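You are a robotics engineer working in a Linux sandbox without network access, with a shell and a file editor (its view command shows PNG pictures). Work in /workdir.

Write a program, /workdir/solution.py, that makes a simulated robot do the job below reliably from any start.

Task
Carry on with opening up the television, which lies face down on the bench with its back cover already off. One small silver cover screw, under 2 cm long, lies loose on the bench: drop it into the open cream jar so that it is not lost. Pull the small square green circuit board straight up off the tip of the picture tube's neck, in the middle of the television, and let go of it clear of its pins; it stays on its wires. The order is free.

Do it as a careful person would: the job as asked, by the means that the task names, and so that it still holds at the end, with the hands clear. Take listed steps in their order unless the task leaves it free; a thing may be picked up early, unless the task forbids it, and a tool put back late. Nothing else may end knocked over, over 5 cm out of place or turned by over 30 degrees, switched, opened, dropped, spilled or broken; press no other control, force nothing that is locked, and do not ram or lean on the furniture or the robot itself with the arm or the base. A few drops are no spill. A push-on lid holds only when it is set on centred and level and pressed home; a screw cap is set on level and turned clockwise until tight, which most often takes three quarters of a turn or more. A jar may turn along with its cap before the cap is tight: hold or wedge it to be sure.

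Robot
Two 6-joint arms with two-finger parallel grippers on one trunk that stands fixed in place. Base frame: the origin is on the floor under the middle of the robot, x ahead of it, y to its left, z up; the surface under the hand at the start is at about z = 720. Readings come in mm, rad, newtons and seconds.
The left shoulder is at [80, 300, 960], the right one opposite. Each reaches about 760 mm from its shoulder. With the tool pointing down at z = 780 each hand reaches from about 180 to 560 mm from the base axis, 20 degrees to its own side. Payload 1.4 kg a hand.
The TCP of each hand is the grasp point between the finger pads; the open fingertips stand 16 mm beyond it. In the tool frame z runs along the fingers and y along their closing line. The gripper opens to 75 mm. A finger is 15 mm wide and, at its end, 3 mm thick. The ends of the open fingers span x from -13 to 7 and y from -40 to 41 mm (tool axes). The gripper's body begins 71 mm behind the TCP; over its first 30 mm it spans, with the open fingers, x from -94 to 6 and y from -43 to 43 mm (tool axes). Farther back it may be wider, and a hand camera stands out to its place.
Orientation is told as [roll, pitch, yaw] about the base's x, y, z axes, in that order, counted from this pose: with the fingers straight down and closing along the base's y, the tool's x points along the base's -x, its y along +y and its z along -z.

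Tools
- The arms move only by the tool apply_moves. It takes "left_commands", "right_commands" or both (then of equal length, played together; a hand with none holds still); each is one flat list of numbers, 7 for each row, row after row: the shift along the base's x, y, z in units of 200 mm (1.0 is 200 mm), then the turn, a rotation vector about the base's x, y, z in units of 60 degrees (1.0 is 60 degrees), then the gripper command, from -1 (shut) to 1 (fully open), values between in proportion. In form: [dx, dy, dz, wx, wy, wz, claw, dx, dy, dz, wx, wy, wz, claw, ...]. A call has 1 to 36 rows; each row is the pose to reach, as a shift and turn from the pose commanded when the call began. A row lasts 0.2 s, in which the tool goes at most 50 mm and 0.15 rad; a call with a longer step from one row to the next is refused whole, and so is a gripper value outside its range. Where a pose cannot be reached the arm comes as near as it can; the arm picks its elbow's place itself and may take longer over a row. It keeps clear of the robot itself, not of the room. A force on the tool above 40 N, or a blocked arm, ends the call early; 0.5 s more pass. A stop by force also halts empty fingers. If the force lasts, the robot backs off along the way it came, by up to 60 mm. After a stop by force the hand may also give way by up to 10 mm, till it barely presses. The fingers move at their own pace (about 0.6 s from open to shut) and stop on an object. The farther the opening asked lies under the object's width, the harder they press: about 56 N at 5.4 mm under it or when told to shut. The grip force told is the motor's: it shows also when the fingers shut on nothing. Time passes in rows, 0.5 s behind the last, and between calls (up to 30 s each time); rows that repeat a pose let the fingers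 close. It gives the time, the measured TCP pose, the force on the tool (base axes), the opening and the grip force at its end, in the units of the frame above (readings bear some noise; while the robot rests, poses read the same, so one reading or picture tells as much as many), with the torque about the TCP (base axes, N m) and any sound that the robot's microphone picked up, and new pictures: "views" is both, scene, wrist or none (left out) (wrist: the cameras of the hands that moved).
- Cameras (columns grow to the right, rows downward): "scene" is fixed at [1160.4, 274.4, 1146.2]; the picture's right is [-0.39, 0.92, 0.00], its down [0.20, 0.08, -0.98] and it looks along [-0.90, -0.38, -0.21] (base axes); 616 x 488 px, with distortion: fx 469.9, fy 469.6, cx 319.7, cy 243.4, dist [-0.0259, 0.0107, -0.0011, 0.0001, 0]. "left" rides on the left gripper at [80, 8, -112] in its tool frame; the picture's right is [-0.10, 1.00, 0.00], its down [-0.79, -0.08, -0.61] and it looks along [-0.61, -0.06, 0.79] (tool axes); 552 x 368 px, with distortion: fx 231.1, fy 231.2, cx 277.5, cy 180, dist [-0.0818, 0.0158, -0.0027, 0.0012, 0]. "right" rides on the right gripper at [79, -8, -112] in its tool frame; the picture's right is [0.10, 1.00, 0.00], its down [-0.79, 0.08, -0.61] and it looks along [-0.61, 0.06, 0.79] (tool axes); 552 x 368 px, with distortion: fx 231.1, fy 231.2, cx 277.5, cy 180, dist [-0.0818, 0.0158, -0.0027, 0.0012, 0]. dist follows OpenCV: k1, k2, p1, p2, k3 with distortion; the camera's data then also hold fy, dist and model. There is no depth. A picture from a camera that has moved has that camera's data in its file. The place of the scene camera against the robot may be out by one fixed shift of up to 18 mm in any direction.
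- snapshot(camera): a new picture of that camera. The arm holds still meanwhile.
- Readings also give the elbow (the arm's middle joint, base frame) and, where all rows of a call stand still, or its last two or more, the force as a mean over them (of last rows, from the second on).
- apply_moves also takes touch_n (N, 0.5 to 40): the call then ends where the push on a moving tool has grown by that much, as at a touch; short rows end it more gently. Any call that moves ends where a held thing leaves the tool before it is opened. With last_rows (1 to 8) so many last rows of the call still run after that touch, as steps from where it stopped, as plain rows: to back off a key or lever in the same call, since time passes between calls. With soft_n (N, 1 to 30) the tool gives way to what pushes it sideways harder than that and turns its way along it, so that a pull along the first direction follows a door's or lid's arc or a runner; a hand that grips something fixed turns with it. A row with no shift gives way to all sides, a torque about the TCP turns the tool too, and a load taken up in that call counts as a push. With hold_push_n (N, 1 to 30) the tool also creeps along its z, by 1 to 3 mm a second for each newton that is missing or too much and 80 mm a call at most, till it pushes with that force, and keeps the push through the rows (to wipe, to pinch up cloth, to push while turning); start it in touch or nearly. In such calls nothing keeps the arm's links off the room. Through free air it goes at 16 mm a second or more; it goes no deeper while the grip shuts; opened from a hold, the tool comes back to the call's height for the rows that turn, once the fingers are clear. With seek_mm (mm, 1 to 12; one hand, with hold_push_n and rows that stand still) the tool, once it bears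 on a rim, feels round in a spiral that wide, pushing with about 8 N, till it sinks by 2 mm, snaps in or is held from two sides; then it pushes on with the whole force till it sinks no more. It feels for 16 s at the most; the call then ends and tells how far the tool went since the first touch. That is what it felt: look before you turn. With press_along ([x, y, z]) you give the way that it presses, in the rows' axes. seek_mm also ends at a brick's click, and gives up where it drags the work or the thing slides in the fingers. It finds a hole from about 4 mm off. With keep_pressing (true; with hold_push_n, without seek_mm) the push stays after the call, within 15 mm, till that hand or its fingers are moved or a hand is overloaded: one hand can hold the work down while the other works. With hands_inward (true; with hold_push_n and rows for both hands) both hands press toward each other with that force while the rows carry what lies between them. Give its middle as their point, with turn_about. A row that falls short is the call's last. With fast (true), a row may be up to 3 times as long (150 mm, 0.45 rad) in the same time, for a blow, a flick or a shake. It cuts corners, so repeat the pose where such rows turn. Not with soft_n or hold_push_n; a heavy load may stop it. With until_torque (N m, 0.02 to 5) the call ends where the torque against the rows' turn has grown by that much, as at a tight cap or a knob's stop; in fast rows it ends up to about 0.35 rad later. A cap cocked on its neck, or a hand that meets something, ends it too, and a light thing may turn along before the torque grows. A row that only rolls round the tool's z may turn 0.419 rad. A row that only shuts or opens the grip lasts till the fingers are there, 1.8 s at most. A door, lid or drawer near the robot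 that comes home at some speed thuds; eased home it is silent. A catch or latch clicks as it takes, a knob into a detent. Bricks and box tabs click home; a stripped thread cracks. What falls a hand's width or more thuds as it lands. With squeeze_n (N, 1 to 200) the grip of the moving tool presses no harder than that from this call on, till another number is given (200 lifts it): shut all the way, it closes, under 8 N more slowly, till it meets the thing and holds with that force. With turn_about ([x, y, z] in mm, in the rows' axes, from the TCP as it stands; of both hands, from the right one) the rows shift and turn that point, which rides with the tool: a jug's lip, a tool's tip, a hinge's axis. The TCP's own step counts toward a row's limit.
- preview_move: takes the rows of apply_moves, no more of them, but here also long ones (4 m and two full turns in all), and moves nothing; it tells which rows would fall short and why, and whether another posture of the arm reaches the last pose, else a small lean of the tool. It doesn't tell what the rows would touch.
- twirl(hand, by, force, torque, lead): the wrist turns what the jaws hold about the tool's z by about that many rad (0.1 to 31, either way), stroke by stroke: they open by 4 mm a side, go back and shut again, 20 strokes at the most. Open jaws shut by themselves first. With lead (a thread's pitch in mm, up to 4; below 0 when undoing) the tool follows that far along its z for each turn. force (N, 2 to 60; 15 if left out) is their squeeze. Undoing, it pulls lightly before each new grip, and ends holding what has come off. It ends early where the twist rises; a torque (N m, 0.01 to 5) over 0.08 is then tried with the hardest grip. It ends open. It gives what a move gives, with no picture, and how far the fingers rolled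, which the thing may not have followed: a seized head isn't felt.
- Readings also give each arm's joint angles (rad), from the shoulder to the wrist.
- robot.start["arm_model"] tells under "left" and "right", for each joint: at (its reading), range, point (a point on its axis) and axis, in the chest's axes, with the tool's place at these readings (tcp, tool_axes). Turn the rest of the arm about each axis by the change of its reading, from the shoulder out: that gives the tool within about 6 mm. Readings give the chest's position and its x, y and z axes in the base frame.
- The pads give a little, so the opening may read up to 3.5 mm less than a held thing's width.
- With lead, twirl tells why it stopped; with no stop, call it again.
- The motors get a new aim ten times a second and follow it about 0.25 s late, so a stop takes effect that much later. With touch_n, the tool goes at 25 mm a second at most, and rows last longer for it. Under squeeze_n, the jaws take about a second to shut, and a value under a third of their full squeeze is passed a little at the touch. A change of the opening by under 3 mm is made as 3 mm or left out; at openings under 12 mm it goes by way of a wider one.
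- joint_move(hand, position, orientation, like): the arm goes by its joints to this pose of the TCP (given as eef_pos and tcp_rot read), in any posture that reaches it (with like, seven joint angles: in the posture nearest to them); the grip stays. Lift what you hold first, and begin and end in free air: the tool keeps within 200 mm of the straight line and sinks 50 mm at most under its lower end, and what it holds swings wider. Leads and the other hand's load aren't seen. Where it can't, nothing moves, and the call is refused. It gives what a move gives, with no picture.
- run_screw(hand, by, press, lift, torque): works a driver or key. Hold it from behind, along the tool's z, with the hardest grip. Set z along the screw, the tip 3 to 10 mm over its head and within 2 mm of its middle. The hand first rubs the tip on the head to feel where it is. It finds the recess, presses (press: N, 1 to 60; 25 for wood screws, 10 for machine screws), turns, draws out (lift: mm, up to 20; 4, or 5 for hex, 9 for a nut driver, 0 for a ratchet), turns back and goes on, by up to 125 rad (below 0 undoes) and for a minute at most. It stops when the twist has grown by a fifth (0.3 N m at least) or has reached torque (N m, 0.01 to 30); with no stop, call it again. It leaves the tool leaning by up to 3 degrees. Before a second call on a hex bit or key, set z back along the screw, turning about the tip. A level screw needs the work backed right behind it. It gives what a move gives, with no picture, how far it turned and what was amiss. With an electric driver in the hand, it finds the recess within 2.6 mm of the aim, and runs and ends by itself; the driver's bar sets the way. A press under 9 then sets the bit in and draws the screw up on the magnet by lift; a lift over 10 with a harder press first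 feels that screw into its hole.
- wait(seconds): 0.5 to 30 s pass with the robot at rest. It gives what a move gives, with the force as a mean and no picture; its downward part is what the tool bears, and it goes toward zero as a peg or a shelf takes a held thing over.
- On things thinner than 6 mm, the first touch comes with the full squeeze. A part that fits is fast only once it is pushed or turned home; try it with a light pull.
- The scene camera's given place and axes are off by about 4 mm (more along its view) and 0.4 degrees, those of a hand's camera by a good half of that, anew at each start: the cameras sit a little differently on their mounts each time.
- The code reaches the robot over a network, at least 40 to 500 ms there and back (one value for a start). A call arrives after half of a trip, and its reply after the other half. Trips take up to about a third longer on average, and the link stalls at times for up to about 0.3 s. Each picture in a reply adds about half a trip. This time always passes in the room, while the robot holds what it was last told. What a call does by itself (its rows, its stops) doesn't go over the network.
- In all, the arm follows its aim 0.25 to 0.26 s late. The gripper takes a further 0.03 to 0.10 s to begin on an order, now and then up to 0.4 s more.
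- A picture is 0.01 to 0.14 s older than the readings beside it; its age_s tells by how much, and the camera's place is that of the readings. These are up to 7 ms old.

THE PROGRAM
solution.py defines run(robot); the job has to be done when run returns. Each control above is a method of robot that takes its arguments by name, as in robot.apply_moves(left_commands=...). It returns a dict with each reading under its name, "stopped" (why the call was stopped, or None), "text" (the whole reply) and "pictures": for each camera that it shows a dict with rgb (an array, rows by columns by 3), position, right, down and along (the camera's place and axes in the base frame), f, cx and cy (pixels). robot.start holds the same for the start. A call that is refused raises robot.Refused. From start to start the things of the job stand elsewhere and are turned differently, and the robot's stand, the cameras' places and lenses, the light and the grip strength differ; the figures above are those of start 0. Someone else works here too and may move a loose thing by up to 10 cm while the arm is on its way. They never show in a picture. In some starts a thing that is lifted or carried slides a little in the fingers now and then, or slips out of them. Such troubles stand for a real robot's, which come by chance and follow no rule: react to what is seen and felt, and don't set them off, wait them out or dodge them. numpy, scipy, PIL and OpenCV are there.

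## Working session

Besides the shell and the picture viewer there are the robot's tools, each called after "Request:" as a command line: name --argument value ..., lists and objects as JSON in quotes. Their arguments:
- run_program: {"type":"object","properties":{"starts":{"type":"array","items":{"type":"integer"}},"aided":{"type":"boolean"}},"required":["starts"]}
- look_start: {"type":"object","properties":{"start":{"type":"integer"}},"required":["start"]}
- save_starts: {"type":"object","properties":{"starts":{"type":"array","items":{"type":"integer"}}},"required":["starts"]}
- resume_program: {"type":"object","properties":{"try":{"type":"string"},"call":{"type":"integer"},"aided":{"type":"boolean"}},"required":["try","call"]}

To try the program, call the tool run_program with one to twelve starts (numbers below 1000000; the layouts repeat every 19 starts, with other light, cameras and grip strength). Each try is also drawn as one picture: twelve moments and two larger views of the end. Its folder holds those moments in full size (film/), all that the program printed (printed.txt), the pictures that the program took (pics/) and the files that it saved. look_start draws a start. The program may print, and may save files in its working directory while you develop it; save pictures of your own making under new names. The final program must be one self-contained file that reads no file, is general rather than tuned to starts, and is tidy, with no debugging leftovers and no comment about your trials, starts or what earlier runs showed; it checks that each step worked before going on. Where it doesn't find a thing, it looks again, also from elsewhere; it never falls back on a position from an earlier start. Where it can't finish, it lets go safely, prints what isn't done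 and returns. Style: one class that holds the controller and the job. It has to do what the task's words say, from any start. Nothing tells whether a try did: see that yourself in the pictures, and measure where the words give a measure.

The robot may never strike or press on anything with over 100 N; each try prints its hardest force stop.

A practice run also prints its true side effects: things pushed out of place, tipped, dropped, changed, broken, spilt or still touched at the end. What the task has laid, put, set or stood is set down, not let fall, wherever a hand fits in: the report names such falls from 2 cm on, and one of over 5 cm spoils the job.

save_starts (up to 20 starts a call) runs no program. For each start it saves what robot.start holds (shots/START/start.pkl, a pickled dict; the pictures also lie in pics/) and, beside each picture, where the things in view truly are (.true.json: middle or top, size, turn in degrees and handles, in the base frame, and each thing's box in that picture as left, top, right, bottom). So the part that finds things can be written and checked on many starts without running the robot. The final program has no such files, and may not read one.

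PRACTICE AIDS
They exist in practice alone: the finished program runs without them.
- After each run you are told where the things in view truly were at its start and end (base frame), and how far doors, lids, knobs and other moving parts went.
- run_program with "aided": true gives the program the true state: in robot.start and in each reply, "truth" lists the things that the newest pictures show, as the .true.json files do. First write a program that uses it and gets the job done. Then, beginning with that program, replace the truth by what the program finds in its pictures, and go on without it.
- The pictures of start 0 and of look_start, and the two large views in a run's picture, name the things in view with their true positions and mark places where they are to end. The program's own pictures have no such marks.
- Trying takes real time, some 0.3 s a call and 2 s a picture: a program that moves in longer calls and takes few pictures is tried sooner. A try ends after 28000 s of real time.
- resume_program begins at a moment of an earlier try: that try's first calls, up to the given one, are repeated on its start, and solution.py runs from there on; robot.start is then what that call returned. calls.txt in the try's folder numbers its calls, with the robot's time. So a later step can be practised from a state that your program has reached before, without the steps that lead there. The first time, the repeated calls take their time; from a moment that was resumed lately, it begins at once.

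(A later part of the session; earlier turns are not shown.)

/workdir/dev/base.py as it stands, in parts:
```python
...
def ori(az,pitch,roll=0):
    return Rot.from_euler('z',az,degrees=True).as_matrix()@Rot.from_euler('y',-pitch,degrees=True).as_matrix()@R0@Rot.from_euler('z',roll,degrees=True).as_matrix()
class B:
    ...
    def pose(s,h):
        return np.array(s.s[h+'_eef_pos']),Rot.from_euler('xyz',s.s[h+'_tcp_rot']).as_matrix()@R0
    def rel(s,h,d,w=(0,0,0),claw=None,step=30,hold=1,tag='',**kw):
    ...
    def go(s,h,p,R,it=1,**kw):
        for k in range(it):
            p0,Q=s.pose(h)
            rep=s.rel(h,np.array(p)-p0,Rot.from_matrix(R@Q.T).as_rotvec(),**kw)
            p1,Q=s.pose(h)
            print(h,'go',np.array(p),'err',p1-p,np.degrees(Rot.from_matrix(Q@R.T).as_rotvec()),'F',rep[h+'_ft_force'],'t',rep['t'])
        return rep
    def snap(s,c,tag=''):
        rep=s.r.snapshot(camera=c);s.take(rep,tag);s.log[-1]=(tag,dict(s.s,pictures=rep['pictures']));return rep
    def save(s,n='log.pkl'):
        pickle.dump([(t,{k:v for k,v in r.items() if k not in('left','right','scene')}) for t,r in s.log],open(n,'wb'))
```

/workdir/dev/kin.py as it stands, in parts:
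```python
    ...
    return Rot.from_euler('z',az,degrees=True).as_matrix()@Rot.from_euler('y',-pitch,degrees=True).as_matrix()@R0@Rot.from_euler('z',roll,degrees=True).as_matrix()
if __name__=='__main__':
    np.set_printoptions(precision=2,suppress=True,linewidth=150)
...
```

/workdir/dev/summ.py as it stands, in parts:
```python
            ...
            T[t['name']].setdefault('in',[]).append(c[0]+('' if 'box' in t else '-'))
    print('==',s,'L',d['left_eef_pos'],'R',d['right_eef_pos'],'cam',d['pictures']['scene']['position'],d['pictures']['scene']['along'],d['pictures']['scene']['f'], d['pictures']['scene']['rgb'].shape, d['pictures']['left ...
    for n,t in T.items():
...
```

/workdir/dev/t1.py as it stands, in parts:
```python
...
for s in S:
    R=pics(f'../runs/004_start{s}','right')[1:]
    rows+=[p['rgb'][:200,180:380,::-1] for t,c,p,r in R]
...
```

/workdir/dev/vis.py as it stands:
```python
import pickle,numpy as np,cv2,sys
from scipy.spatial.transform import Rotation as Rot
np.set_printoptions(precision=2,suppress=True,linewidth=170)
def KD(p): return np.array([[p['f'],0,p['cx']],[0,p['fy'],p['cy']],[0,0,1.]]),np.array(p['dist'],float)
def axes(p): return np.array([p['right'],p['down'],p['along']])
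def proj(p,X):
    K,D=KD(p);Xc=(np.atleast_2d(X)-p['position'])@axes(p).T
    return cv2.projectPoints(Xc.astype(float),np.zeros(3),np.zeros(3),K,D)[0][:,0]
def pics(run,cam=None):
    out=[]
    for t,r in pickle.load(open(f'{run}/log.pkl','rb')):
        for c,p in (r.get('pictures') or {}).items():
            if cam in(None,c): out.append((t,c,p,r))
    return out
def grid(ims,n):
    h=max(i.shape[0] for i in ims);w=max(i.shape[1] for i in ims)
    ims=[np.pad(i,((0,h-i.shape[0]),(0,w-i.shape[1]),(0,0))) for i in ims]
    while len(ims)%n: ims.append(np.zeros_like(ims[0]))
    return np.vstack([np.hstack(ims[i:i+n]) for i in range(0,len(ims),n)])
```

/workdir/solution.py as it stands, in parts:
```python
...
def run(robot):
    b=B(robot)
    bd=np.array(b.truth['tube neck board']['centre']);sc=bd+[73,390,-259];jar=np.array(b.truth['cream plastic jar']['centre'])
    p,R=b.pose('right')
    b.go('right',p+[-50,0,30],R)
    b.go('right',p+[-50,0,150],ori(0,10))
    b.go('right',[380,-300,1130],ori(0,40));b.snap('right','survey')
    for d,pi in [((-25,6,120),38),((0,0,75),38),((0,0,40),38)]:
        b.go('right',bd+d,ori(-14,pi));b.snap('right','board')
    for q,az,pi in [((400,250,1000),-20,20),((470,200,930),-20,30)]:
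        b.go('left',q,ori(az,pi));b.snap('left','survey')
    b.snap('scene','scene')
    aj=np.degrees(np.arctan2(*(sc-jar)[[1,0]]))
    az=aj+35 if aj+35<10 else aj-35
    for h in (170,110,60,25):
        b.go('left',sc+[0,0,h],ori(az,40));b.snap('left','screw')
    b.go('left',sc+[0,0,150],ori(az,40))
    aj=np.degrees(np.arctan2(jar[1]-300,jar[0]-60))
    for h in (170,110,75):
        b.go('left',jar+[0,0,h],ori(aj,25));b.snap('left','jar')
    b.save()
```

View /workdir/dev/a.png

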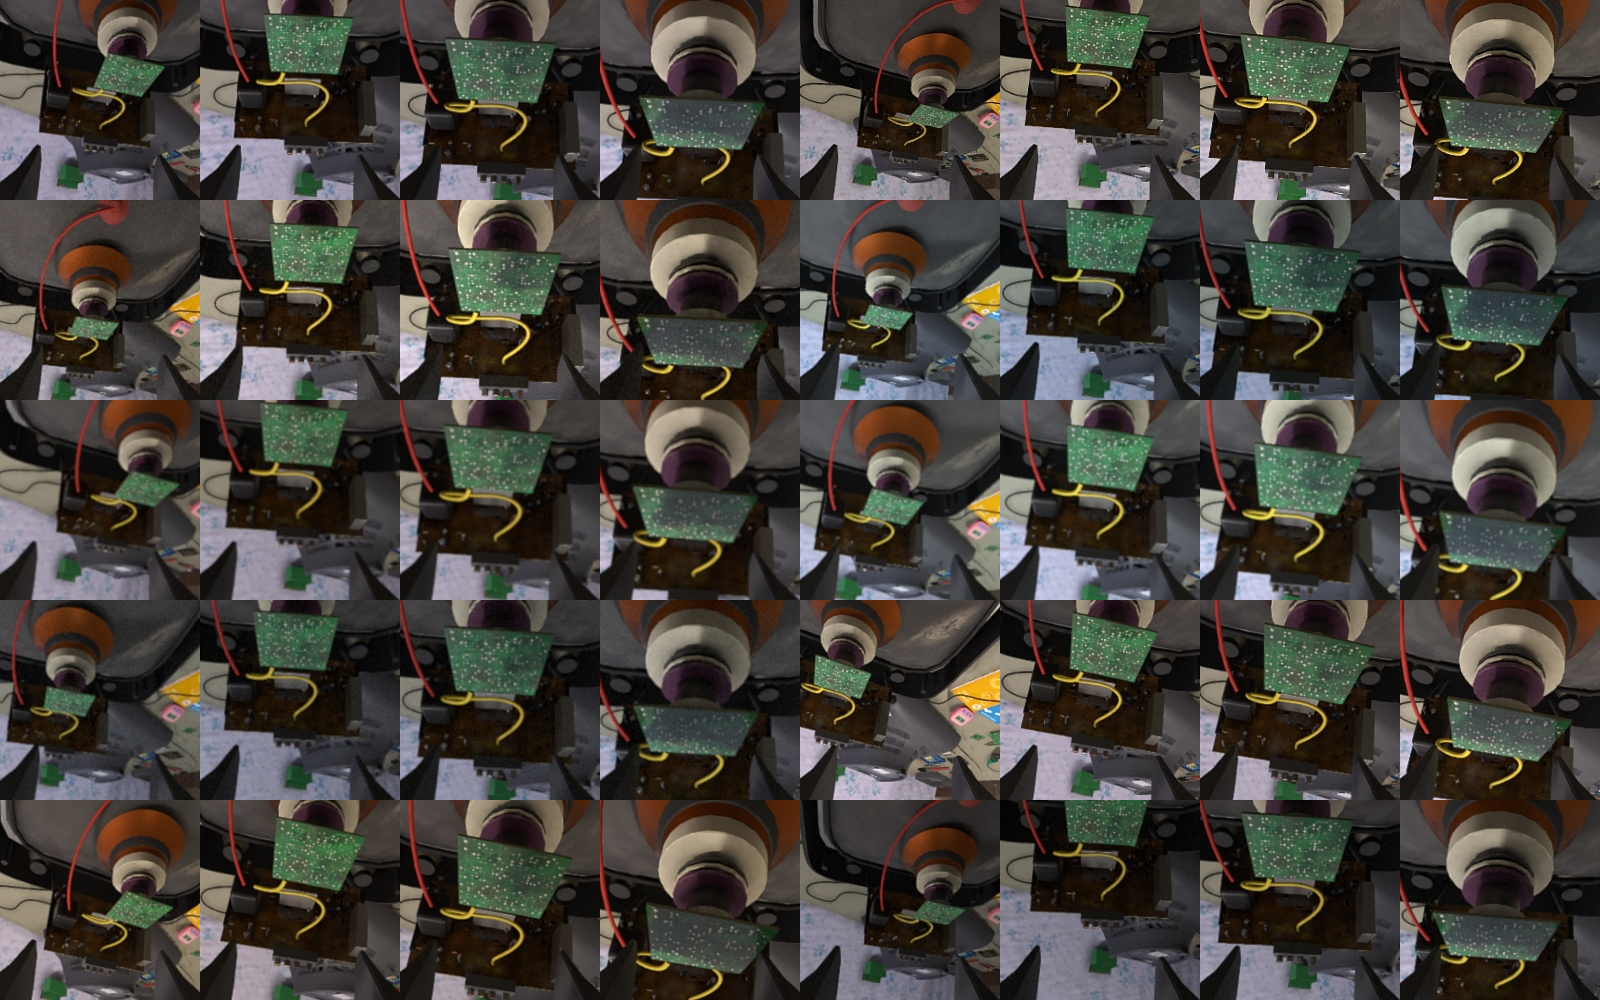

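View /workdir/dev/b.png

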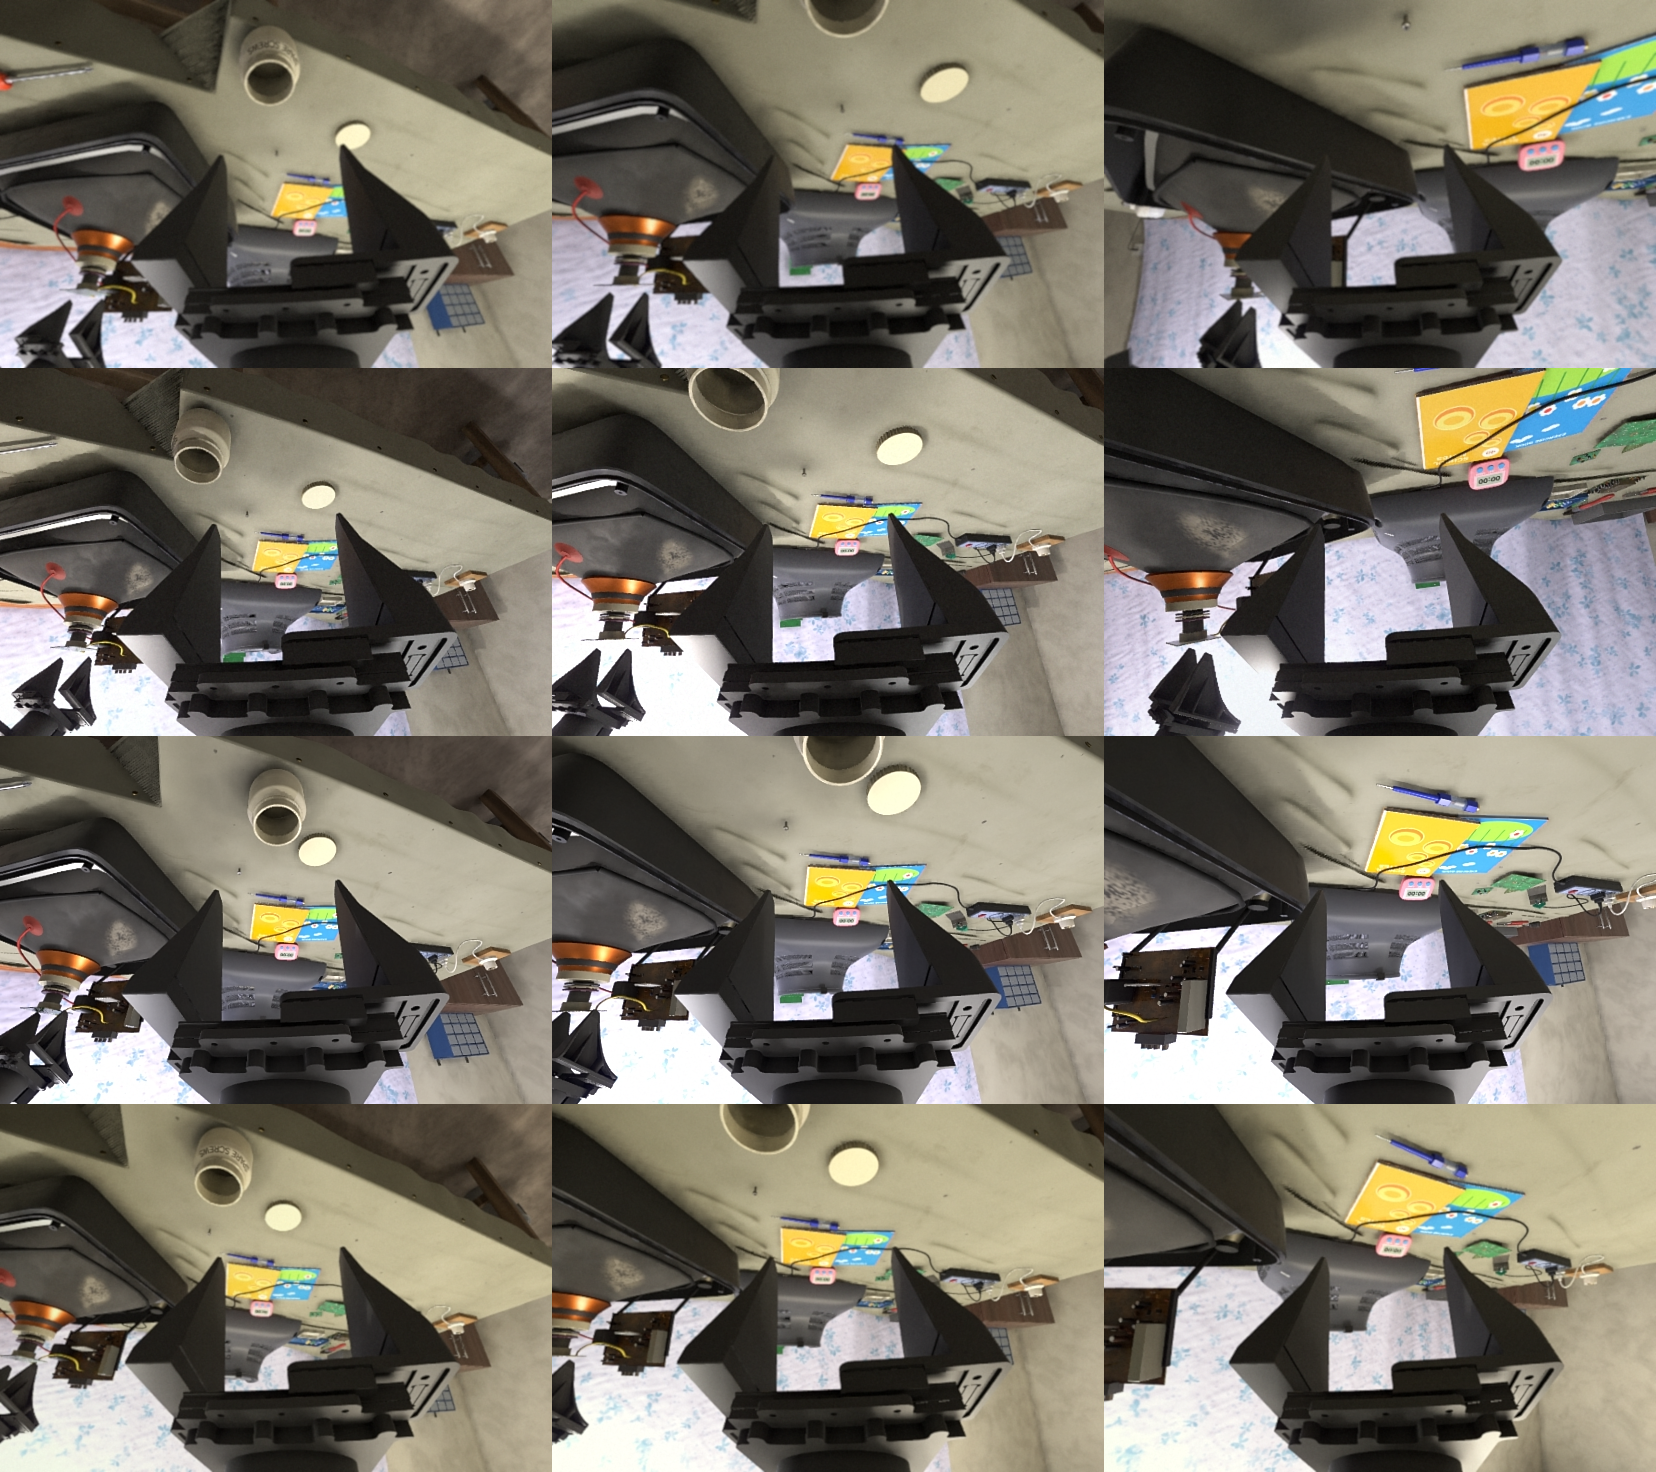

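```bash
cd /workdir/dev; cat > bfit.py <<'E'
from vis import *
from scipy.optimize import least_squares
from scipy.ndimage import map_coordinates
R0=np.diag([-1.,1,-1])
def quads(p):
    rgb=cv2.GaussianBlur(p['rgb'].astype(np.float32),(0,0),1.0)
    r,g,b=rgb.transpose(2,0,1)
    m=((np.minimum(g-r,1.5*(g-b))>0.10*g+3)&(g>35)).astype(np.uint8)
    m=cv2.morphologyEx(m,cv2.MORPH_OPEN,np.ones((3,3),np.uint8))
    m=cv2.morphologyEx(m,cv2.MORPH_CLOSE,np.ones((5,5),np.uint8))
    out=[]
    for c in cv2.findContours(m,cv2.RETR_EXTERNAL,cv2.CHAIN_APPROX_SIMPLE)[0]:
        h=cv2.convexHull(c)
        if cv2.contourArea(h)>150 and len(h)>=4: out.append(h[:,0].astype(float))
    return out
def rays(p,uv):
    K,D=KD(p);x=cv2.undistortPoints(np.array(uv,float).reshape(-1,1,2),K,D)[:,0]
    return np.c_[x,np.ones(len(x))]@axes(p)
def guess(p,h,size=60):
    d=rays(p,h)
    if (d[:,2]>-0.1).any(): return None
    xy=d[:,:2]/-d[:,2:]*100
    (cx,cy),(w,l),a=cv2.minAreaRect(xy.astype(np.float32))
    k=size/np.sqrt(w*l)
    return p['position']+k*np.array([cx,cy,-100]),(a+45)%90-45,max(w,l)/min(w,l)
def refine(p,c,Rb,dims,free=False):
    rgb=cv2.GaussianBlur(p['rgb'].astype(np.float32),(0,0),0.7)
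    sig=rgb[...,1]-rgb[...,0]+0.12*np.minimum(rgb[...,1],130)
    t=np.linspace(-.9,.9,19);one=np.ones_like(t)
    U=np.concatenate([np.c_[one,t],np.c_[-one,t],np.c_[t,one],np.c_[t,-one]])
    T=np.repeat([[0,1.],[0,1],[1,0],[1,0]],len(t),0)
    def pts(x,U):
        d=np.array([dims[0]+(x[6] if free else 0),dims[1]])
        return proj(p,c+x[:3]+np.c_[U*d/2,np.zeros(len(U))]@(Rot.from_rotvec(x[3:6]/57.3).as_matrix()@Rb).T)
    x=np.zeros(7)
    for w in (8,5,3,2):
        q=pts(x,U);tn=pts(x,U+.02*T)-q;tn/=np.linalg.norm(tn,axis=1)[:,None]
        n=np.c_[tn[:,1],-tn[:,0]];n*=np.sign(((q-q.mean(0))*n).sum(1))[:,None]
        s=np.arange(-w-1,w+1.01,.25)
        S=q[:,None,None]+n[:,None,None]*s[None,:,None,None]+tn[:,None,None]*np.arange(-2,2.1)[None,None,:,None]
        prof=map_coordinates(sig,[S[...,1],S[...,0]],order=1,mode='nearest').mean(2)
        gr=prof[:,:-8]-prof[:,8:];k=gr.argmax(1);st=gr.max(1)
        e=q+n*s[4:-4][k][:,None]
        ok=(st>4)&(e[:,0]>2)&(e[:,1]>2)
        r=least_squares(lambda x:np.r_[((pts(x,U)-e)*n).sum(1)[ok],x[3:5]/8,x[6]/20],x,loss='soft_l1',f_scale=.4);x=r.x
    res=np.abs(r.fun[:-3])
    return c+x[:3],Rot.from_rotvec(x[3:6]/57.3).as_matrix()@Rb,(res<1).sum()/len(U),x[6],pts(x,np.array([[1,1],[1,-1],[-1,-1],[-1,1.]]))
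def board(p,near,dims=(58,62),free=False):
    best=None
    for h in quads(p):
        g=guess(p,h)
        if g is None or np.linalg.norm(g[0]-near)>70: continue
        r=refine(p,g[0],Rot.from_euler('z',g[1],degrees=True).as_matrix(),dims,free)
        if best is None or r[2]>best[2]: best=r
    return best
if __name__=='__main__':
  for s in [1,2,4,5,7,9,12,14,15,17]:
    for t,c,p,r in pics(f'../runs/004_start{s}','right')[1:]:
        bd=np.array([x for x in r['truth'] if x['name']=='tube neck board'][0]['centre'])+[0,0,7]
        b=board(p,bd,free=True)
        if b is None: print(s,'none');continue
        E=Rot.from_euler('z',-14,degrees=True).as_matrix()@b[1].T
        tcp=np.array(r['right_eef_pos'])
        print(s,'seen-true',b[0]-bd,'rot err',np.degrees(Rot.from_matrix(E).as_rotvec()),'tcp err',bd+E@(tcp-b[0])-tcp,'q %.2f dl %.1f'%(b[2],b[3]))
E
python3 bfit.py
```

```text
1 seen-true [-6.19  2.17  6.08] rot err [ 0.02 -0.41 -3.81] tcp err [ 3.36  3.73 -6.73] q 1.00 dl 1.6
1 seen-true [-4.49  1.87  5.46] rot err [ 1.4   1.01 -3.22] tcp err [ 6.46 -3.54 -5.12] q 1.00 dl -1.2
1 seen-true [-3.39 -0.27  3.95] rot err [ 1.22  0.23 -2.96] tcp err [ 3.76 -1.26 -3.92] q 0.97 dl -0.7
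1 none
2 seen-true [-10.9   -9.62  -0.53] rot err [ 0.22 -1.19  0.91] tcp err [ 9.    6.13 -3.6 ] q 1.00 dl 0.2
2 seen-true [-4.14 -3.05  0.89] rot err [-0.01 -0.92  0.53] tcp err [ 2.21  2.8  -1.36] q 1.00 dl 0.3
2 seen-true [-0.88 -3.68  1.6 ] rot err [ 0.54 -0.44  0.93] tcp err [ 0.22  3.04 -1.52] q 0.96 dl 0.0
2 seen-true [-0.84 -3.38  0.26] rot err [ 0.29 -0.48  0.84] tcp err [ 0.6   3.31 -0.22] q 1.00 dl -0.3
4 seen-true [-11.54   7.07  22.77] rot err [ 0.96  2.37 -3.88] tcp err [ 16.73   3.49 -15.02] q 1.00 dl 1.4
4 seen-true [-1.33  4.32 18.81] rot err [ 1.83  3.67 -3.43] tcp err [  7.71  -6.38 -17.61] q 1.00 dl -0.5
4 seen-true [-4.39  2.63 12.11] rot err [ 1.92  3.09 -3.25] tcp err [  7.36  -4.81 -12.43] q 0.99 dl -1.3
4 none
5 seen-true [-15.22  -7.32   9.09] rot err [ 0.55  0.12 -0.08] tcp err [15.5   6.35 -8.6 ] q 1.00 dl 1.9
5 seen-true [-5.73  0.01  7.06] rot err [1.68 1.57 0.11] tcp err [ 8.79 -3.32 -6.5 ] q 1.00 dl -0.8
5 seen-true [-5.44 -0.82  5.35] rot err [1.41 1.29 0.23] tcp err [ 6.72 -0.55 -5.46] q 0.95 dl -0.7
5 seen-true [-5.66 -0.16  4.26] rot err [1.13 0.7  0.25] tcp err [ 6.02 -0.39 -4.35] q 1.00 dl 0.3
7 seen-true [-12.23  -6.08  -1.39] rot err [-0.4  -1.68 -0.67] tcp err [ 7.51  8.46 -1.76] q 1.00 dl 1.6
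7 seen-true [-7.52 -2.97  0.49] rot err [ 0.84  0.79 -0.57] tcp err [ 9.19  1.41 -0.18] q 1.00 dl -1.8
7 seen-true [-5.31 -4.96 -1.02] rot err [ 0.64 -0.08 -0.49] tcp err [5.26 4.11 1.09] q 0.96 dl -1.4
7 seen-true [-4.23 -4.51 -2.71] rot err [ 0.34 -0.62 -0.53] tcp err [3.94 4.27 2.81] q 1.00 dl -0.9
9 seen-true [-3.73 -3.96 24.83] rot err [-1.28  2.81  1.  ] tcp err [  9.21   4.35 -18.94] q 1.00 dl 1.7
9 seen-true [ 2.32  1.85 16.  ] rot err [0.37 6.59 1.43] tcp err [  9.12  -2.97 -13.81] q 1.00 dl -2.4
9 seen-true [ 1.2  -0.47 12.49] rot err [-0.17  5.23  1.37] tcp err [  4.37   0.67 -12.54] q 0.97 dl -1.7
9 none
12 seen-true [-10.89  -0.52   3.93] rot err [-0.04 -2.32 -1.98] tcp err [  7.07   5.88 -10.16] q 1.00 dl 4.0
12 seen-true [-4.75 -4.58  3.58] rot err [ 1.3   0.83 -1.37] tcp err [ 6.73  2.48 -2.98] q 1.00 dl -1.7
12 seen-true [-2.39 -4.55  1.66] rot err [ 1.26  0.19 -1.46] tcp err [ 2.73  2.85 -1.59] q 1.00 dl -1.6
12 none
14 seen-true [-13.92   6.49   1.72] rot err [-4.43  0.51  2.94] tcp err [11.47 -1.87 -6.23] q 1.00 dl -1.0
14 seen-true [-2.64  5.58  5.99] rot err [-3.37  2.32  3.43] tcp err [ 6.75 -0.5  -5.39] q 1.00 dl -1.4
14 seen-true [-1.36  3.92  4.44] rot err [-4.28  1.09  2.82] tcp err [ 2.75  1.3  -4.35] q 1.00 dl -0.1
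14 seen-true [-51.88  15.27  32.56] rot err [37.54 17.96 48.74] tcp err [ 36.88  37.68 -40.51] q 0.66 dl -50.2
15 seen-true [ -5.9  -11.81  27.93] rot err [-1.96  3.3   3.67] tcp err [ 15.99   8.28 -19.35] q 1.00 dl 1.3
15 seen-true [-3.71  7.96 17.87] rot err [-2.09  6.32  3.7 ] tcp err [ 14.7   -5.31 -16.21] q 1.00 dl -1.2
15 seen-true [-5.7   5.83 14.05] rot err [-2.39  5.92  3.64] tcp err [ 11.6   -2.95 -14.88] q 1.00 dl -1.2
15 none
17 seen-true [-20.95   1.59  -6.73] rot err [-0.33 -2.8  -1.7 ] tcp err [12.27  4.61 -1.84] q 1.00 dl 1.2
17 seen-true [-23.13  -2.32 -21.1 ] rot err [ 0.93 -4.76 -1.81] tcp err [12.19  0.58 20.09] q 0.62 dl 0.1
17 seen-true [-7.62 -2.34 -0.59] rot err [ 0.01 -2.22 -1.74] tcp err [4.64 2.17 0.79] q 0.97 dl -0.6
17 none
```

```bash
cd /workdir; sed -i 's/dims=(58,62)/dims=(60,64)/; s/size=60/size=62/' dev/bfit.py; (cd dev; python3 bfit.py | awk 'NR%4==3'); cat > solution.py <<'E'
import sys,os
sys.path.insert(0,'/workdir/dev')
from base import *
import bfit
def run(robot):
    b=B(robot);h='right'
    bd=np.array(b.truth['tube neck board']['centre'])+[0,0,7]
    p,R=b.pose('right')
    b.go('right',p+[-50,0,30],R)
    b.go('right',p+[-50,0,150],ori(0,10))
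    b.go('right',bd+[-40,10,100],ori(-14,38))
    c=bd
    for up in (70,55):
        pic=b.snap(h)['pictures'][h]
        c,Rb,q,_,_=bfit.board(pic,c);print('board',c,q)
        Rg=Rb@ori(0,38)
        b.go(h,c+[0,0,up],Rg if up==70 else b.pose(h)[1])
    pic=b.snap(h)['pictures'][h]
    c,Rb,q,_,_=bfit.board(pic,c);print('board',c,q)
    p,R=b.pose(h)
    d=Rb.T@(c-p);print('rel',d)
    yaw=np.arctan2(Rb[1,0],Rb[0,0])
    d=Rot.from_euler('z',np.radians(-14)).apply(d)
    b.go(h,p+d+[0,0,25],R,it=2)
    b.snap(h)
    b.go(h,p+d+[0,0,-4],R,step=8)
    b.snap(h)
    r=b.rel(h,[0,0,0],claw=-1,hold=4,views='both');print(r['right_finger_gap'],r['right_grip_force'],r['right_ft_force'],r['right_eef_pos'])
    for i in range(14):
        r=b.rel(h,[0,0,4],step=2,views='wrist' if i%3==2 else 'none');print(i,r['right_finger_gap'],r['right_grip_force'],r['right_ft_force'],r['right_eef_pos'],r['right_tcp_rot'],[l for l in r['text'].split('\n') if not l.startswith(('left','right','chest'))])
    b.snap('scene')
    b.save()
E
```

```text
1 seen-true [ 0.72 -1.18  0.55] rot err [ 1.2   0.3  -2.96] tcp err [-0.21 -0.19 -0.48] q 0.97 dl -0.9
2 seen-true [ 3.28 -4.7  -1.84] rot err [ 0.51 -0.43  0.93] tcp err [-3.97  4.01  1.89] q 0.96 dl -0.1
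4 seen-true [-0.34  1.82  8.96] rot err [ 1.95  3.21 -3.24] tcp err [ 3.65 -3.92 -9.05] q 0.99 dl -1.6
5 seen-true [-1.49 -1.7   2.17] rot err [1.43 1.42 0.2 ] tcp err [ 2.97  0.2  -2.18] q 0.95 dl -1.0
7 seen-true [-1.21 -5.94 -4.63] rot err [ 0.67 -0.01 -0.46] tcp err [1.24 5.04 4.71] q 0.96 dl -1.6
9 seen-true [ 5.47 -1.3   9.25] rot err [-0.14  5.2   1.37] tcp err [ 0.35  1.37 -8.92] q 1.00 dl -1.8
12 seen-true [ 1.66 -5.51 -1.93] rot err [ 1.21  0.22 -1.5 ] tcp err [-1.25  3.92  2.03] q 0.99 dl -1.8
14 seen-true [2.71 3.29 1.  ] rot err [-4.3   1.11  2.81] tcp err [-1.25  2.   -0.88] q 1.00 dl -0.3
15 seen-true [-1.7   5.12 11.  ] rot err [-2.31  5.96  3.68] tcp err [  7.93  -2.42 -11.46] q 1.00 dl -1.4
17 seen-true [-3.58 -3.27 -4.28] rot err [ 0.05 -2.2  -1.73] tcp err [0.52 3.17 4.33] q 0.97 dl -0.8
```

Request:
run_program --starts '[0]' --aided true

```text
start 0: the program ran to its end; ended at 31 s after 29 calls; force stops 0; side effects: neck board is still touched; picture: runs/005_start0/film.png
truly, at the start (base frame, mm): cover screw middle [615.0, 49.0, 728.0], turned -45.0 degrees; screw jar top [477.0, 151.0, 724.0], turned -130.0 degrees; tube neck board middle [542.0, -340.0, 987.0], turned -104.0 degrees; tube television middle [561.0, -345.0, 878.0], turned -104.0 degrees; cream plastic jar middle [477.0, 151.0, 761.0], turned -130.0 degrees; cross-head screwdriver middle [264.0, -249.0, 733.0], turned 69.0 degrees; neck board wires middle [621.0, -370.0, 979.0]; jar lid middle [636.0, 212.0, 727.0], turned -135.0 degrees; blue mains tester middle [735.0, 77.0, 727.0], turned -132.0 degrees; terminal circuit board middle [52.0, -548.0, 731.0], turned -41.0 degrees
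truly, at the end (base frame, mm): cover screw middle [615.0, 49.0, 728.0], turned -45.0 degrees; screw jar top [477.0, 151.0, 724.0], turned -130.0 degrees; tube neck board middle [542.0, -341.0, 1037.0], turned -104.0 degrees; neck board wires middle [618.0, -371.0, 1008.0]; cream plastic jar middle [477.0, 151.0, 761.0], turned -130.0 degrees; tube television middle [561.0, -345.0, 878.0], turned -104.0 degrees; jar lid middle [636.0, 212.0, 727.0], turned -135.0 degrees; blue mains tester middle [735.0, 77.0, 727.0], turned -132.0 degrees
right go [ 344.8 -301.1  914.7] err [ 1.8 -1.1 -1.3] [-0.   -0.   -0.11] F [4.1, 0.1, 0.1] t 1.2
right go [ 344.8 -301.1 1034.7] err [-0.8  1.  -2.7] [-0.11  0.6   0.21] F [0.1, -0.5, -1.4] t 3.0
right go [ 502. -330. 1094.] err [-5.1  4.1  3.4] [ 0.11 -0.31  0.33] F [-3.6, 0.2, -1.6] t 5.0
board [ 538.24 -339.25  985.99] 0.9736842105263158
right go [ 538.24 -339.25 1055.99] err [ 2.56 -1.95  4.41] [-0.5  -0.4  -0.31] F [2.5, 1.0, 1.8] t 6.6
board [ 541.27 -339.14  988.  ] 0.9605263157894737
right go [ 541.27 -339.14 1043.  ] err [ 1.13 -1.86 -8.8 ] [0.13 1.33 0.06] F [7.0, -0.9, 2.3] t 7.8
board [ 541.89 -339.65  988.22] 1.0
rel [  1.47   0.12 -45.98]
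right go [ 543.85 -341.24 1013.22] err [0.15 0.14 2.08] [-0.02 -0.23  0.03] F [5.1, 0.8, 2.2] t 8.9
right go [ 543.85 -341.24 1013.22] err [ 0.15  0.04 -0.52] [-0.02 -0.23  0.03] F [5.5, -0.1, 2.1] t 9.9
right go [ 543.85 -341.24  984.22] err [-0.15 -0.06  0.28] [ 0.05 -0.01  0.03] F [4.2, 0.2, 1.6] t 11.7
63.0 56.6 [2.1, 0.0, 0.3] [543.8, -341.0, 984.5]
0 63.0 56.2 [-2.4, 0.0, -3.9] [543.8, -340.9, 984.6] [0.014, -0.6, -0.278] ['t: 14.9']
1 63.0 55.7 [-4.8, 1.2, -7.1] [543.8, -341.2, 984.8] [0.014, -0.595, -0.277] ['t: 16.1']
2 63.0 56.0 [-5.9, 0.5, -8.3] [543.5, -341.2, 985.1] [0.012, -0.588, -0.278] ['t: 17.3']
3 63.0 56.2 [-4.8, 0.3, -9.6] [543.4, -341.2, 985.4] [0.01, -0.579, -0.278] ['t: 18.5']
4 63.0 56.3 [2.5, -0.4, -7.1] [543.1, -341.1, 985.9] [0.01, -0.571, -0.277] ['t: 19.7']
5 63.0 56.1 [-2.8, -1.0, -10.8] [543.5, -340.4, 986.1] [0.009, -0.565, -0.276] ['t: 20.9']
6 63.0 55.4 [-3.0, -0.7, -12.1] [543.4, -340.7, 986.4] [0.009, -0.557, -0.276] ['t: 22.2']
7 63.0 55.9 [-2.8, -0.5, -11.7] [543.3, -340.3, 986.6] [0.009, -0.548, -0.274] ['t: 23.4']
8 63.0 56.4 [-2.5, -0.8, -14.6] [543.2, -340.6, 986.8] [0.009, -0.541, -0.276] ['t: 24.6']
9 63.0 55.6 [-3.4, -1.0, -14.6] [543.2, -340.0, 987.1] [0.007, -0.534, -0.274] ['t: 25.8']
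10 63.0 55.7 [-3.2, -0.7, -16.0] [542.9, -340.1, 987.3] [0.007, -0.522, -0.274] ['t: 27.0']
11 63.0 56.0 [0.2, 1.1, -2.7] [544.2, -340.6, 1022.9] [0.021, -0.583, -0.283] ['t: 28.2', 'heard: pop']
12 63.0 55.7 [-0.5, -0.4, -3.6] [543.6, -340.2, 1029.1] [0.022, -0.586, -0.283] ['t: 29.5']
13 63.0 56.6 [-2.0, 0.8, -3.8] [543.9, -340.2, 1035.9] [0.024, -0.593, -0.282] ['t: 30.6']
```

```bash
cd /workdir/dev; cat > t1.py <<'E'
from vis import *
R=pics('../runs/005_start0','right')[1:];S=pics('../runs/005_start0','scene')[1:]
ims=[R[i][2]['rgb'][:,:,::-1] for i in (4,5,8,9)]
ims+=[cv2.resize(p['rgb'][130:314,0:276,::-1],None,fx=2,fy=2,interpolation=cv2.INTER_CUBIC) for t,c,p,r in S]
cv2.imwrite('a.png',grid([np.clip((i/255.)**.7*255,0,255).astype(np.uint8) for i in ims],3))
print([x for x in S[-1][3]['truth'] if 'neck' in x['name']])
E
python3 t1.py
```

```text
[{'name': 'tube neck board', 'centre': [542.0, -341.0, 1037.0], 'size': [64.0, 60.0, 15.0], 'yaw': -104.0, 'tilt': 5, 'foot_top_z': [1027.0, 1047.0]}, {'name': 'neck board wires', 'centre': [618.0, -371.0, 1008.0], 'corners': [[684.0, -367.0, 992.0], [639.0, -336.0, 987.0], [567.0, -367.0, 1046.0], [598.0, -407.0, 1024.0]], 'top_z': 1047.0}]
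```

View /workdir/dev/a.png

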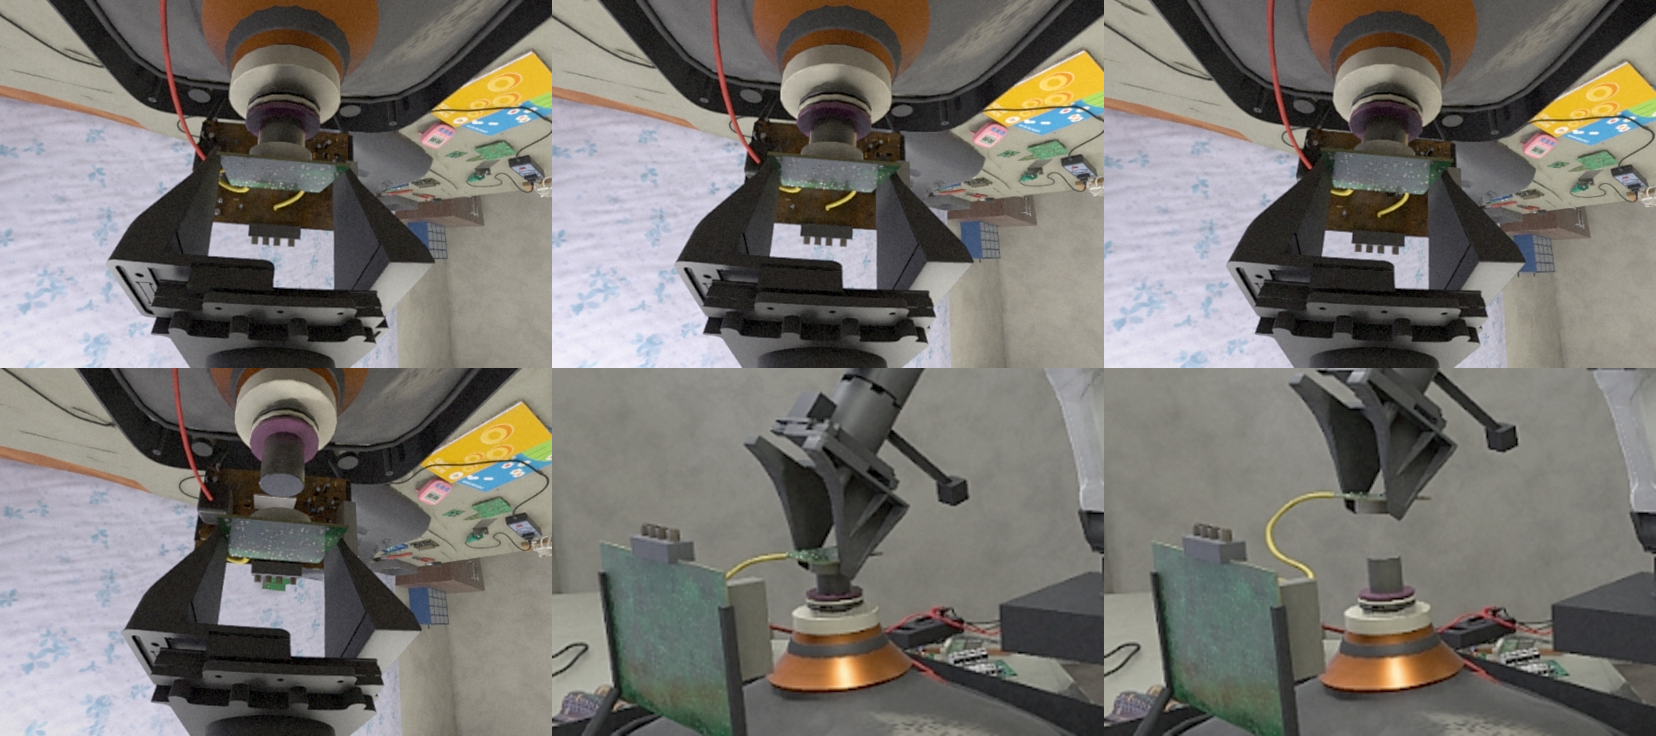

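```bash
cd /workdir; cat > solution.py <<'E'
import sys,os
sys.path.insert(0,'/workdir/dev')
from base import *
def run(robot):
    b=B(robot);h='right';b.claw[h]=-1
    b.rel(h,[0,0,0])
    p,R=b.pose(h)
    F=Rot.from_euler('z',-14,degrees=True)
    def pr(r): print(r['right_finger_gap'],r['right_ft_force'],r['right_eef_pos'],r['right_tcp_rot'],[l for l in r['text'].split('\n') if not l.startswith(('left','right','chest'))],[(x.get('centre'),x.get('tilt'),x.get('corners')) for x in r.get('truth',[]) if 'neck' in x['name']])
    pr(b.go(h,p+F.apply([15,120,-15]),R,step=15))
    pr(b.rel(h,[0,0,-70],step=10,views='both'))
    pr(b.rel(h,[0,0,-110],step=5,touch_n=3,views='both'))
    for i in range(2): pr(b.rel(h,[0,0,-5],step=5))
    pr(b.rel(h,[0,0,0],claw=1,hold=3,views='both'))
    pr(b.rel(h,F.apply([-30,0,80]),step=10,views='both'))
    pr(b.rel(h,F.apply([-80,0,50]),step=20,views='both'))
    b.save()
E
```

```text
(no output)
```

Request:
resume_program --try "runs/005_start0" --call 29 --aided true

```text
start 0: the program ran to its end; ended at 46 s after 9 calls; force stops 0; side effects: none; picture: runs/006_start0/film.png
truly, at the start (base frame, mm): cover screw middle [615.0, 49.0, 728.0], turned -45.0 degrees; screw jar top [477.0, 151.0, 724.0], turned -130.0 degrees; tube neck board middle [542.0, -340.0, 987.0], turned -104.0 degrees; tube television middle [561.0, -345.0, 878.0], turned -104.0 degrees; cream plastic jar middle [477.0, 151.0, 761.0], turned -130.0 degrees; cross-head screwdriver middle [264.0, -249.0, 733.0], turned 69.0 degrees; neck board wires middle [621.0, -370.0, 979.0]; jar lid middle [636.0, 212.0, 727.0], turned -135.0 degrees; blue mains tester middle [735.0, 77.0, 727.0], turned -132.0 degrees; terminal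 circuit board middle [52.0, -548.0, 731.0], turned -41.0 degrees
truly, at the end (base frame, mm): cover screw middle [615.0, 49.0, 728.0], turned -45.0 degrees; screw jar top [477.0, 151.0, 724.0], turned -130.0 degrees; tube neck board middle [675.0, -204.0, 837.0], turned -160.0 degrees; cream plastic jar middle [477.0, 151.0, 761.0], turned -130.0 degrees; neck board wires middle [667.0, -303.0, 927.0]; jar lid middle [636.0, 212.0, 727.0], turned -135.0 degrees; tube television middle [561.0, -345.0, 878.0], turned -104.0 degrees; blue mains tester middle [735.0, 77.0, 727.0], turned -132.0 degrees
truly, parts that move: yellow notebook cover turns from 0 (shut) to 180 (open) degrees: -0 at the start, -0 to -0 on the way, -0 at the end
right go [ 587.29 -227.39 1021.1 ] err [-1.19 -2.61 10.3 ] [-0.29 -0.99  0.23] F [-4.3, -1.1, -1.1] t 34.4
63.0 [-4.3, -1.1, -1.1] [586.1, -230.0, 1031.4] [0.025, -0.611, -0.279] ['t: 34.4'] [([584.0, -229.0, 1032.0], 6, None), ([638.0, -313.0, 1007.0], None, [[684.0, -367.0, 992.0], [608.0, -255.0, 1042.0], [608.0, -255.0, 1042.0], [684.0, -367.0, 992.0]])]
63.0 [4.3, 0.1, 0.3] [585.7, -229.5, 950.2] [0.011, -0.585, -0.273] ['t: 36.6'] [([584.0, -228.0, 951.0], 4, None), ([646.0, -313.0, 963.0], None, [[684.0, -367.0, 992.0], [684.0, -367.0, 992.0], [609.0, -255.0, 959.0], [609.0, -299.0, 947.0]])]
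STOP stopped in row 2 (right hand): the force on the tool changed by as much as was asked; the commanded pose now lies on the row's line, as far along as the tool got
63.0 [10.4, 1.9, 2.6] [585.6, -229.4, 945.4] [0.011, -0.586, -0.272] ['t: 37.6', "stopped in row 2 (right hand): the force on the tool changed by as much as was asked; the commanded pose now lies on the row's line, as far along as the tool got"] [([584.0, -228.0, 946.0], 4, None), ([646.0, -313.0, 961.0], None, [[684.0, -367.0, 992.0], [684.0, -367.0, 992.0], [609.0, -255.0, 955.0], [609.0, -255.0, 955.0]])]
63.0 [5.4, 1.7, 0.9] [585.3, -229.2, 937.5] [0.014, -0.589, -0.274] ['t: 38.8'] [([584.0, -228.0, 938.0], 4, None), ([646.0, -313.0, 958.0], None, [[684.0, -367.0, 992.0], [684.0, -367.0, 992.0], [609.0, -255.0, 947.0], [609.0, -255.0, 947.0]])]
63.0 [-0.3, 0.6, -0.1] [585.9, -229.5, 933.9] [0.016, -0.592, -0.274] ['t: 39.8'] [([584.0, -228.0, 935.0], 4, None), ([647.0, -313.0, 956.0], None, [[684.0, -367.0, 992.0], [684.0, -367.0, 992.0], [609.0, -255.0, 944.0], [609.0, -255.0, 944.0]])]
75.0 [3.7, 0.9, 0.7] [585.9, -229.3, 934.2] [0.014, -0.593, -0.279] ['t: 41.4'] [([675.0, -204.0, 837.0], 33, None), ([667.0, -303.0, 927.0], None, [[684.0, -367.0, 992.0], [673.0, -232.0, 862.0], [673.0, -232.0, 862.0], [668.0, -361.0, 991.0]])]
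75.0 [1.4, 0.5, -1.6] [559.1, -223.3, 1009.6] [0.014, -0.595, -0.277] ['t: 44.0'] [([675.0, -204.0, 837.0], 33, None), ([667.0, -303.0, 927.0], None, [[684.0, -367.0, 992.0], [673.0, -232.0, 862.0], [673.0, -232.0, 862.0], [668.0, -361.0, 991.0]])]
75.0 [5.3, 1.3, 3.6] [483.5, -201.2, 1068.1] [0.028, -0.61, -0.281] ['t: 46.0'] [([675.0, -204.0, 837.0], 33, None), ([667.0, -303.0, 927.0], None, [[684.0, -367.0, 992.0], [673.0, -232.0, 862.0], [673.0, -232.0, 862.0], [668.0, -361.0, 991.0]])]
```

```bash
cd /workdir/dev; cat > t1.py <<'E'
from vis import *
R=pics('../runs/006_start0','right');S=pics('../runs/006_start0','scene')
ims=[R[i][2]['rgb'][:,:,::-1] for i in (-4,-2,-1)]
ims+=[cv2.resize(S[i][2]['rgb'][190:374,0:276,::-1],None,fx=2,fy=2,interpolation=cv2.INTER_CUBIC) for i in (-4,-3,-1)]
cv2.imwrite('a.png',grid([np.clip((i/255.)**.7*255,0,255).astype(np.uint8) for i in ims],3))
E
python3 t1.py
```

```text
(no output)
```

View /workdir/dev/a.png

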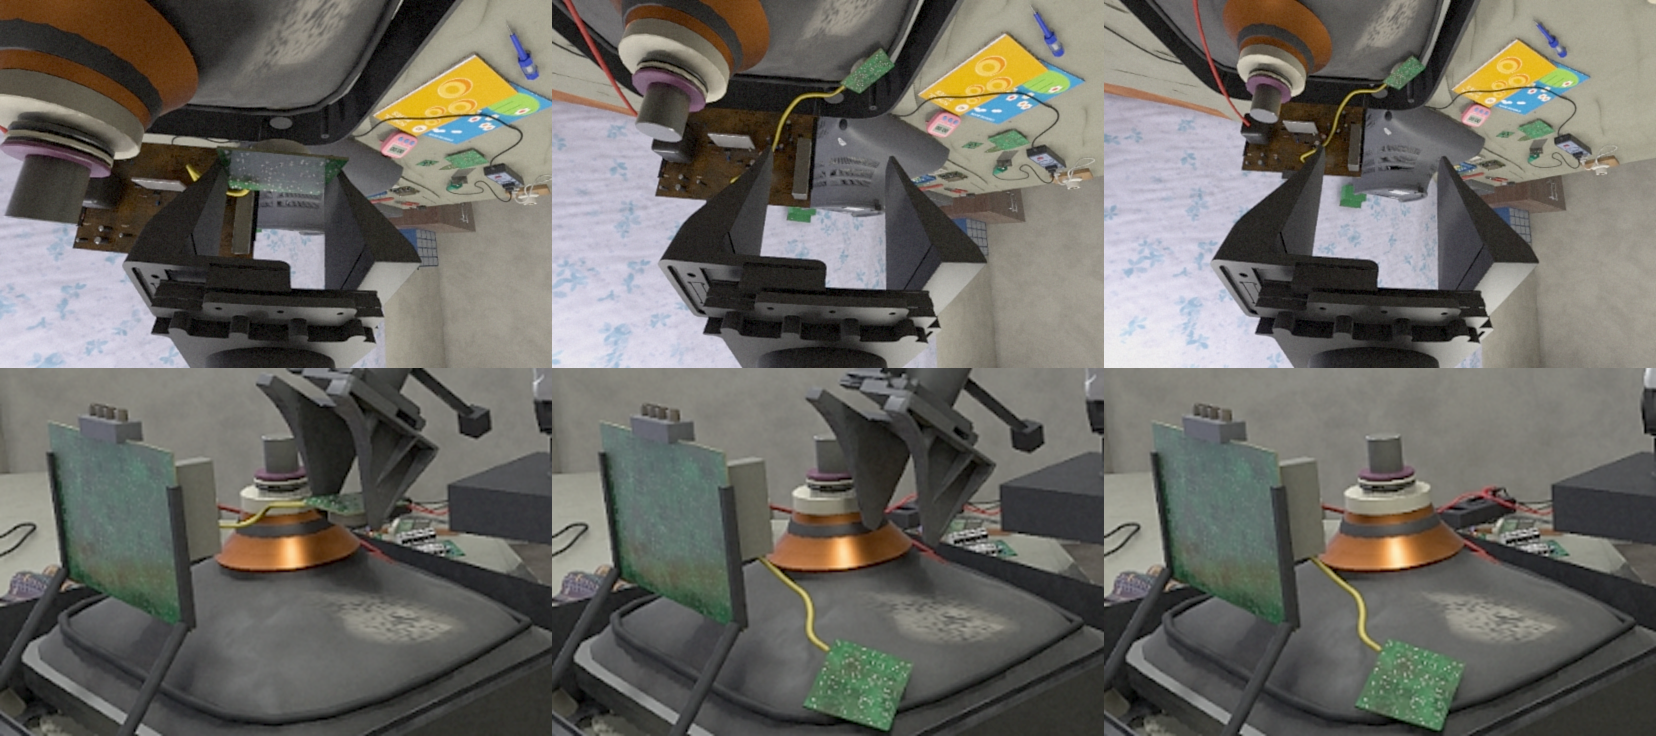

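```bash
cd /workdir/dev; cat > t1.py <<'E'
from vis import *
ims=[]
for s in (5,9):
    L=pics(f'../runs/004_start{s}','left')
    p=L[1][2]
    ims.append(cv2.resize(p['rgb'][135:235,175:385,::-1],None,fx=4,fy=4,interpolation=cv2.INTER_CUBIC))
a=np.hstack(ims);a=np.clip((a/255.)**.6*255,0,255).astype(np.uint8)
ims=[]
for s in [1,2,4,5,7,9,12,14,15,17]:
    L=pics(f'../runs/004_start{s}','left')
    for i in (5,6):
        p=L[i][2];sc=np.array([x for x in L[i][3]['truth'] if x['name']=='cover screw'][0]['centre'])
        q=proj(p,sc)[0].astype(int)
        g=p['rgb'].mean(2).astype(np.float32);bh=cv2.morphologyEx(g,cv2.MORPH_BLACKHAT,np.ones((15,15),np.uint8))
        w=bh[max(q[1]-25,0):q[1]+25,q[0]-25:q[0]+25];y,x=np.unravel_index(cv2.blur(w,(3,15)).argmax(),w.shape);y+=max(q[1]-25,0);x+=q[0]-25
        ims.append(cv2.resize(p['rgb'][max(y-25,0):y+25,x-21:x+21,::-1],None,fx=4,fy=4,interpolation=cv2.INTER_CUBIC))
b=grid(ims,10)
cv2.imwrite('a.png',np.vstack([a,b]))
E
python3 t1.py
```

```text
(no output)
```

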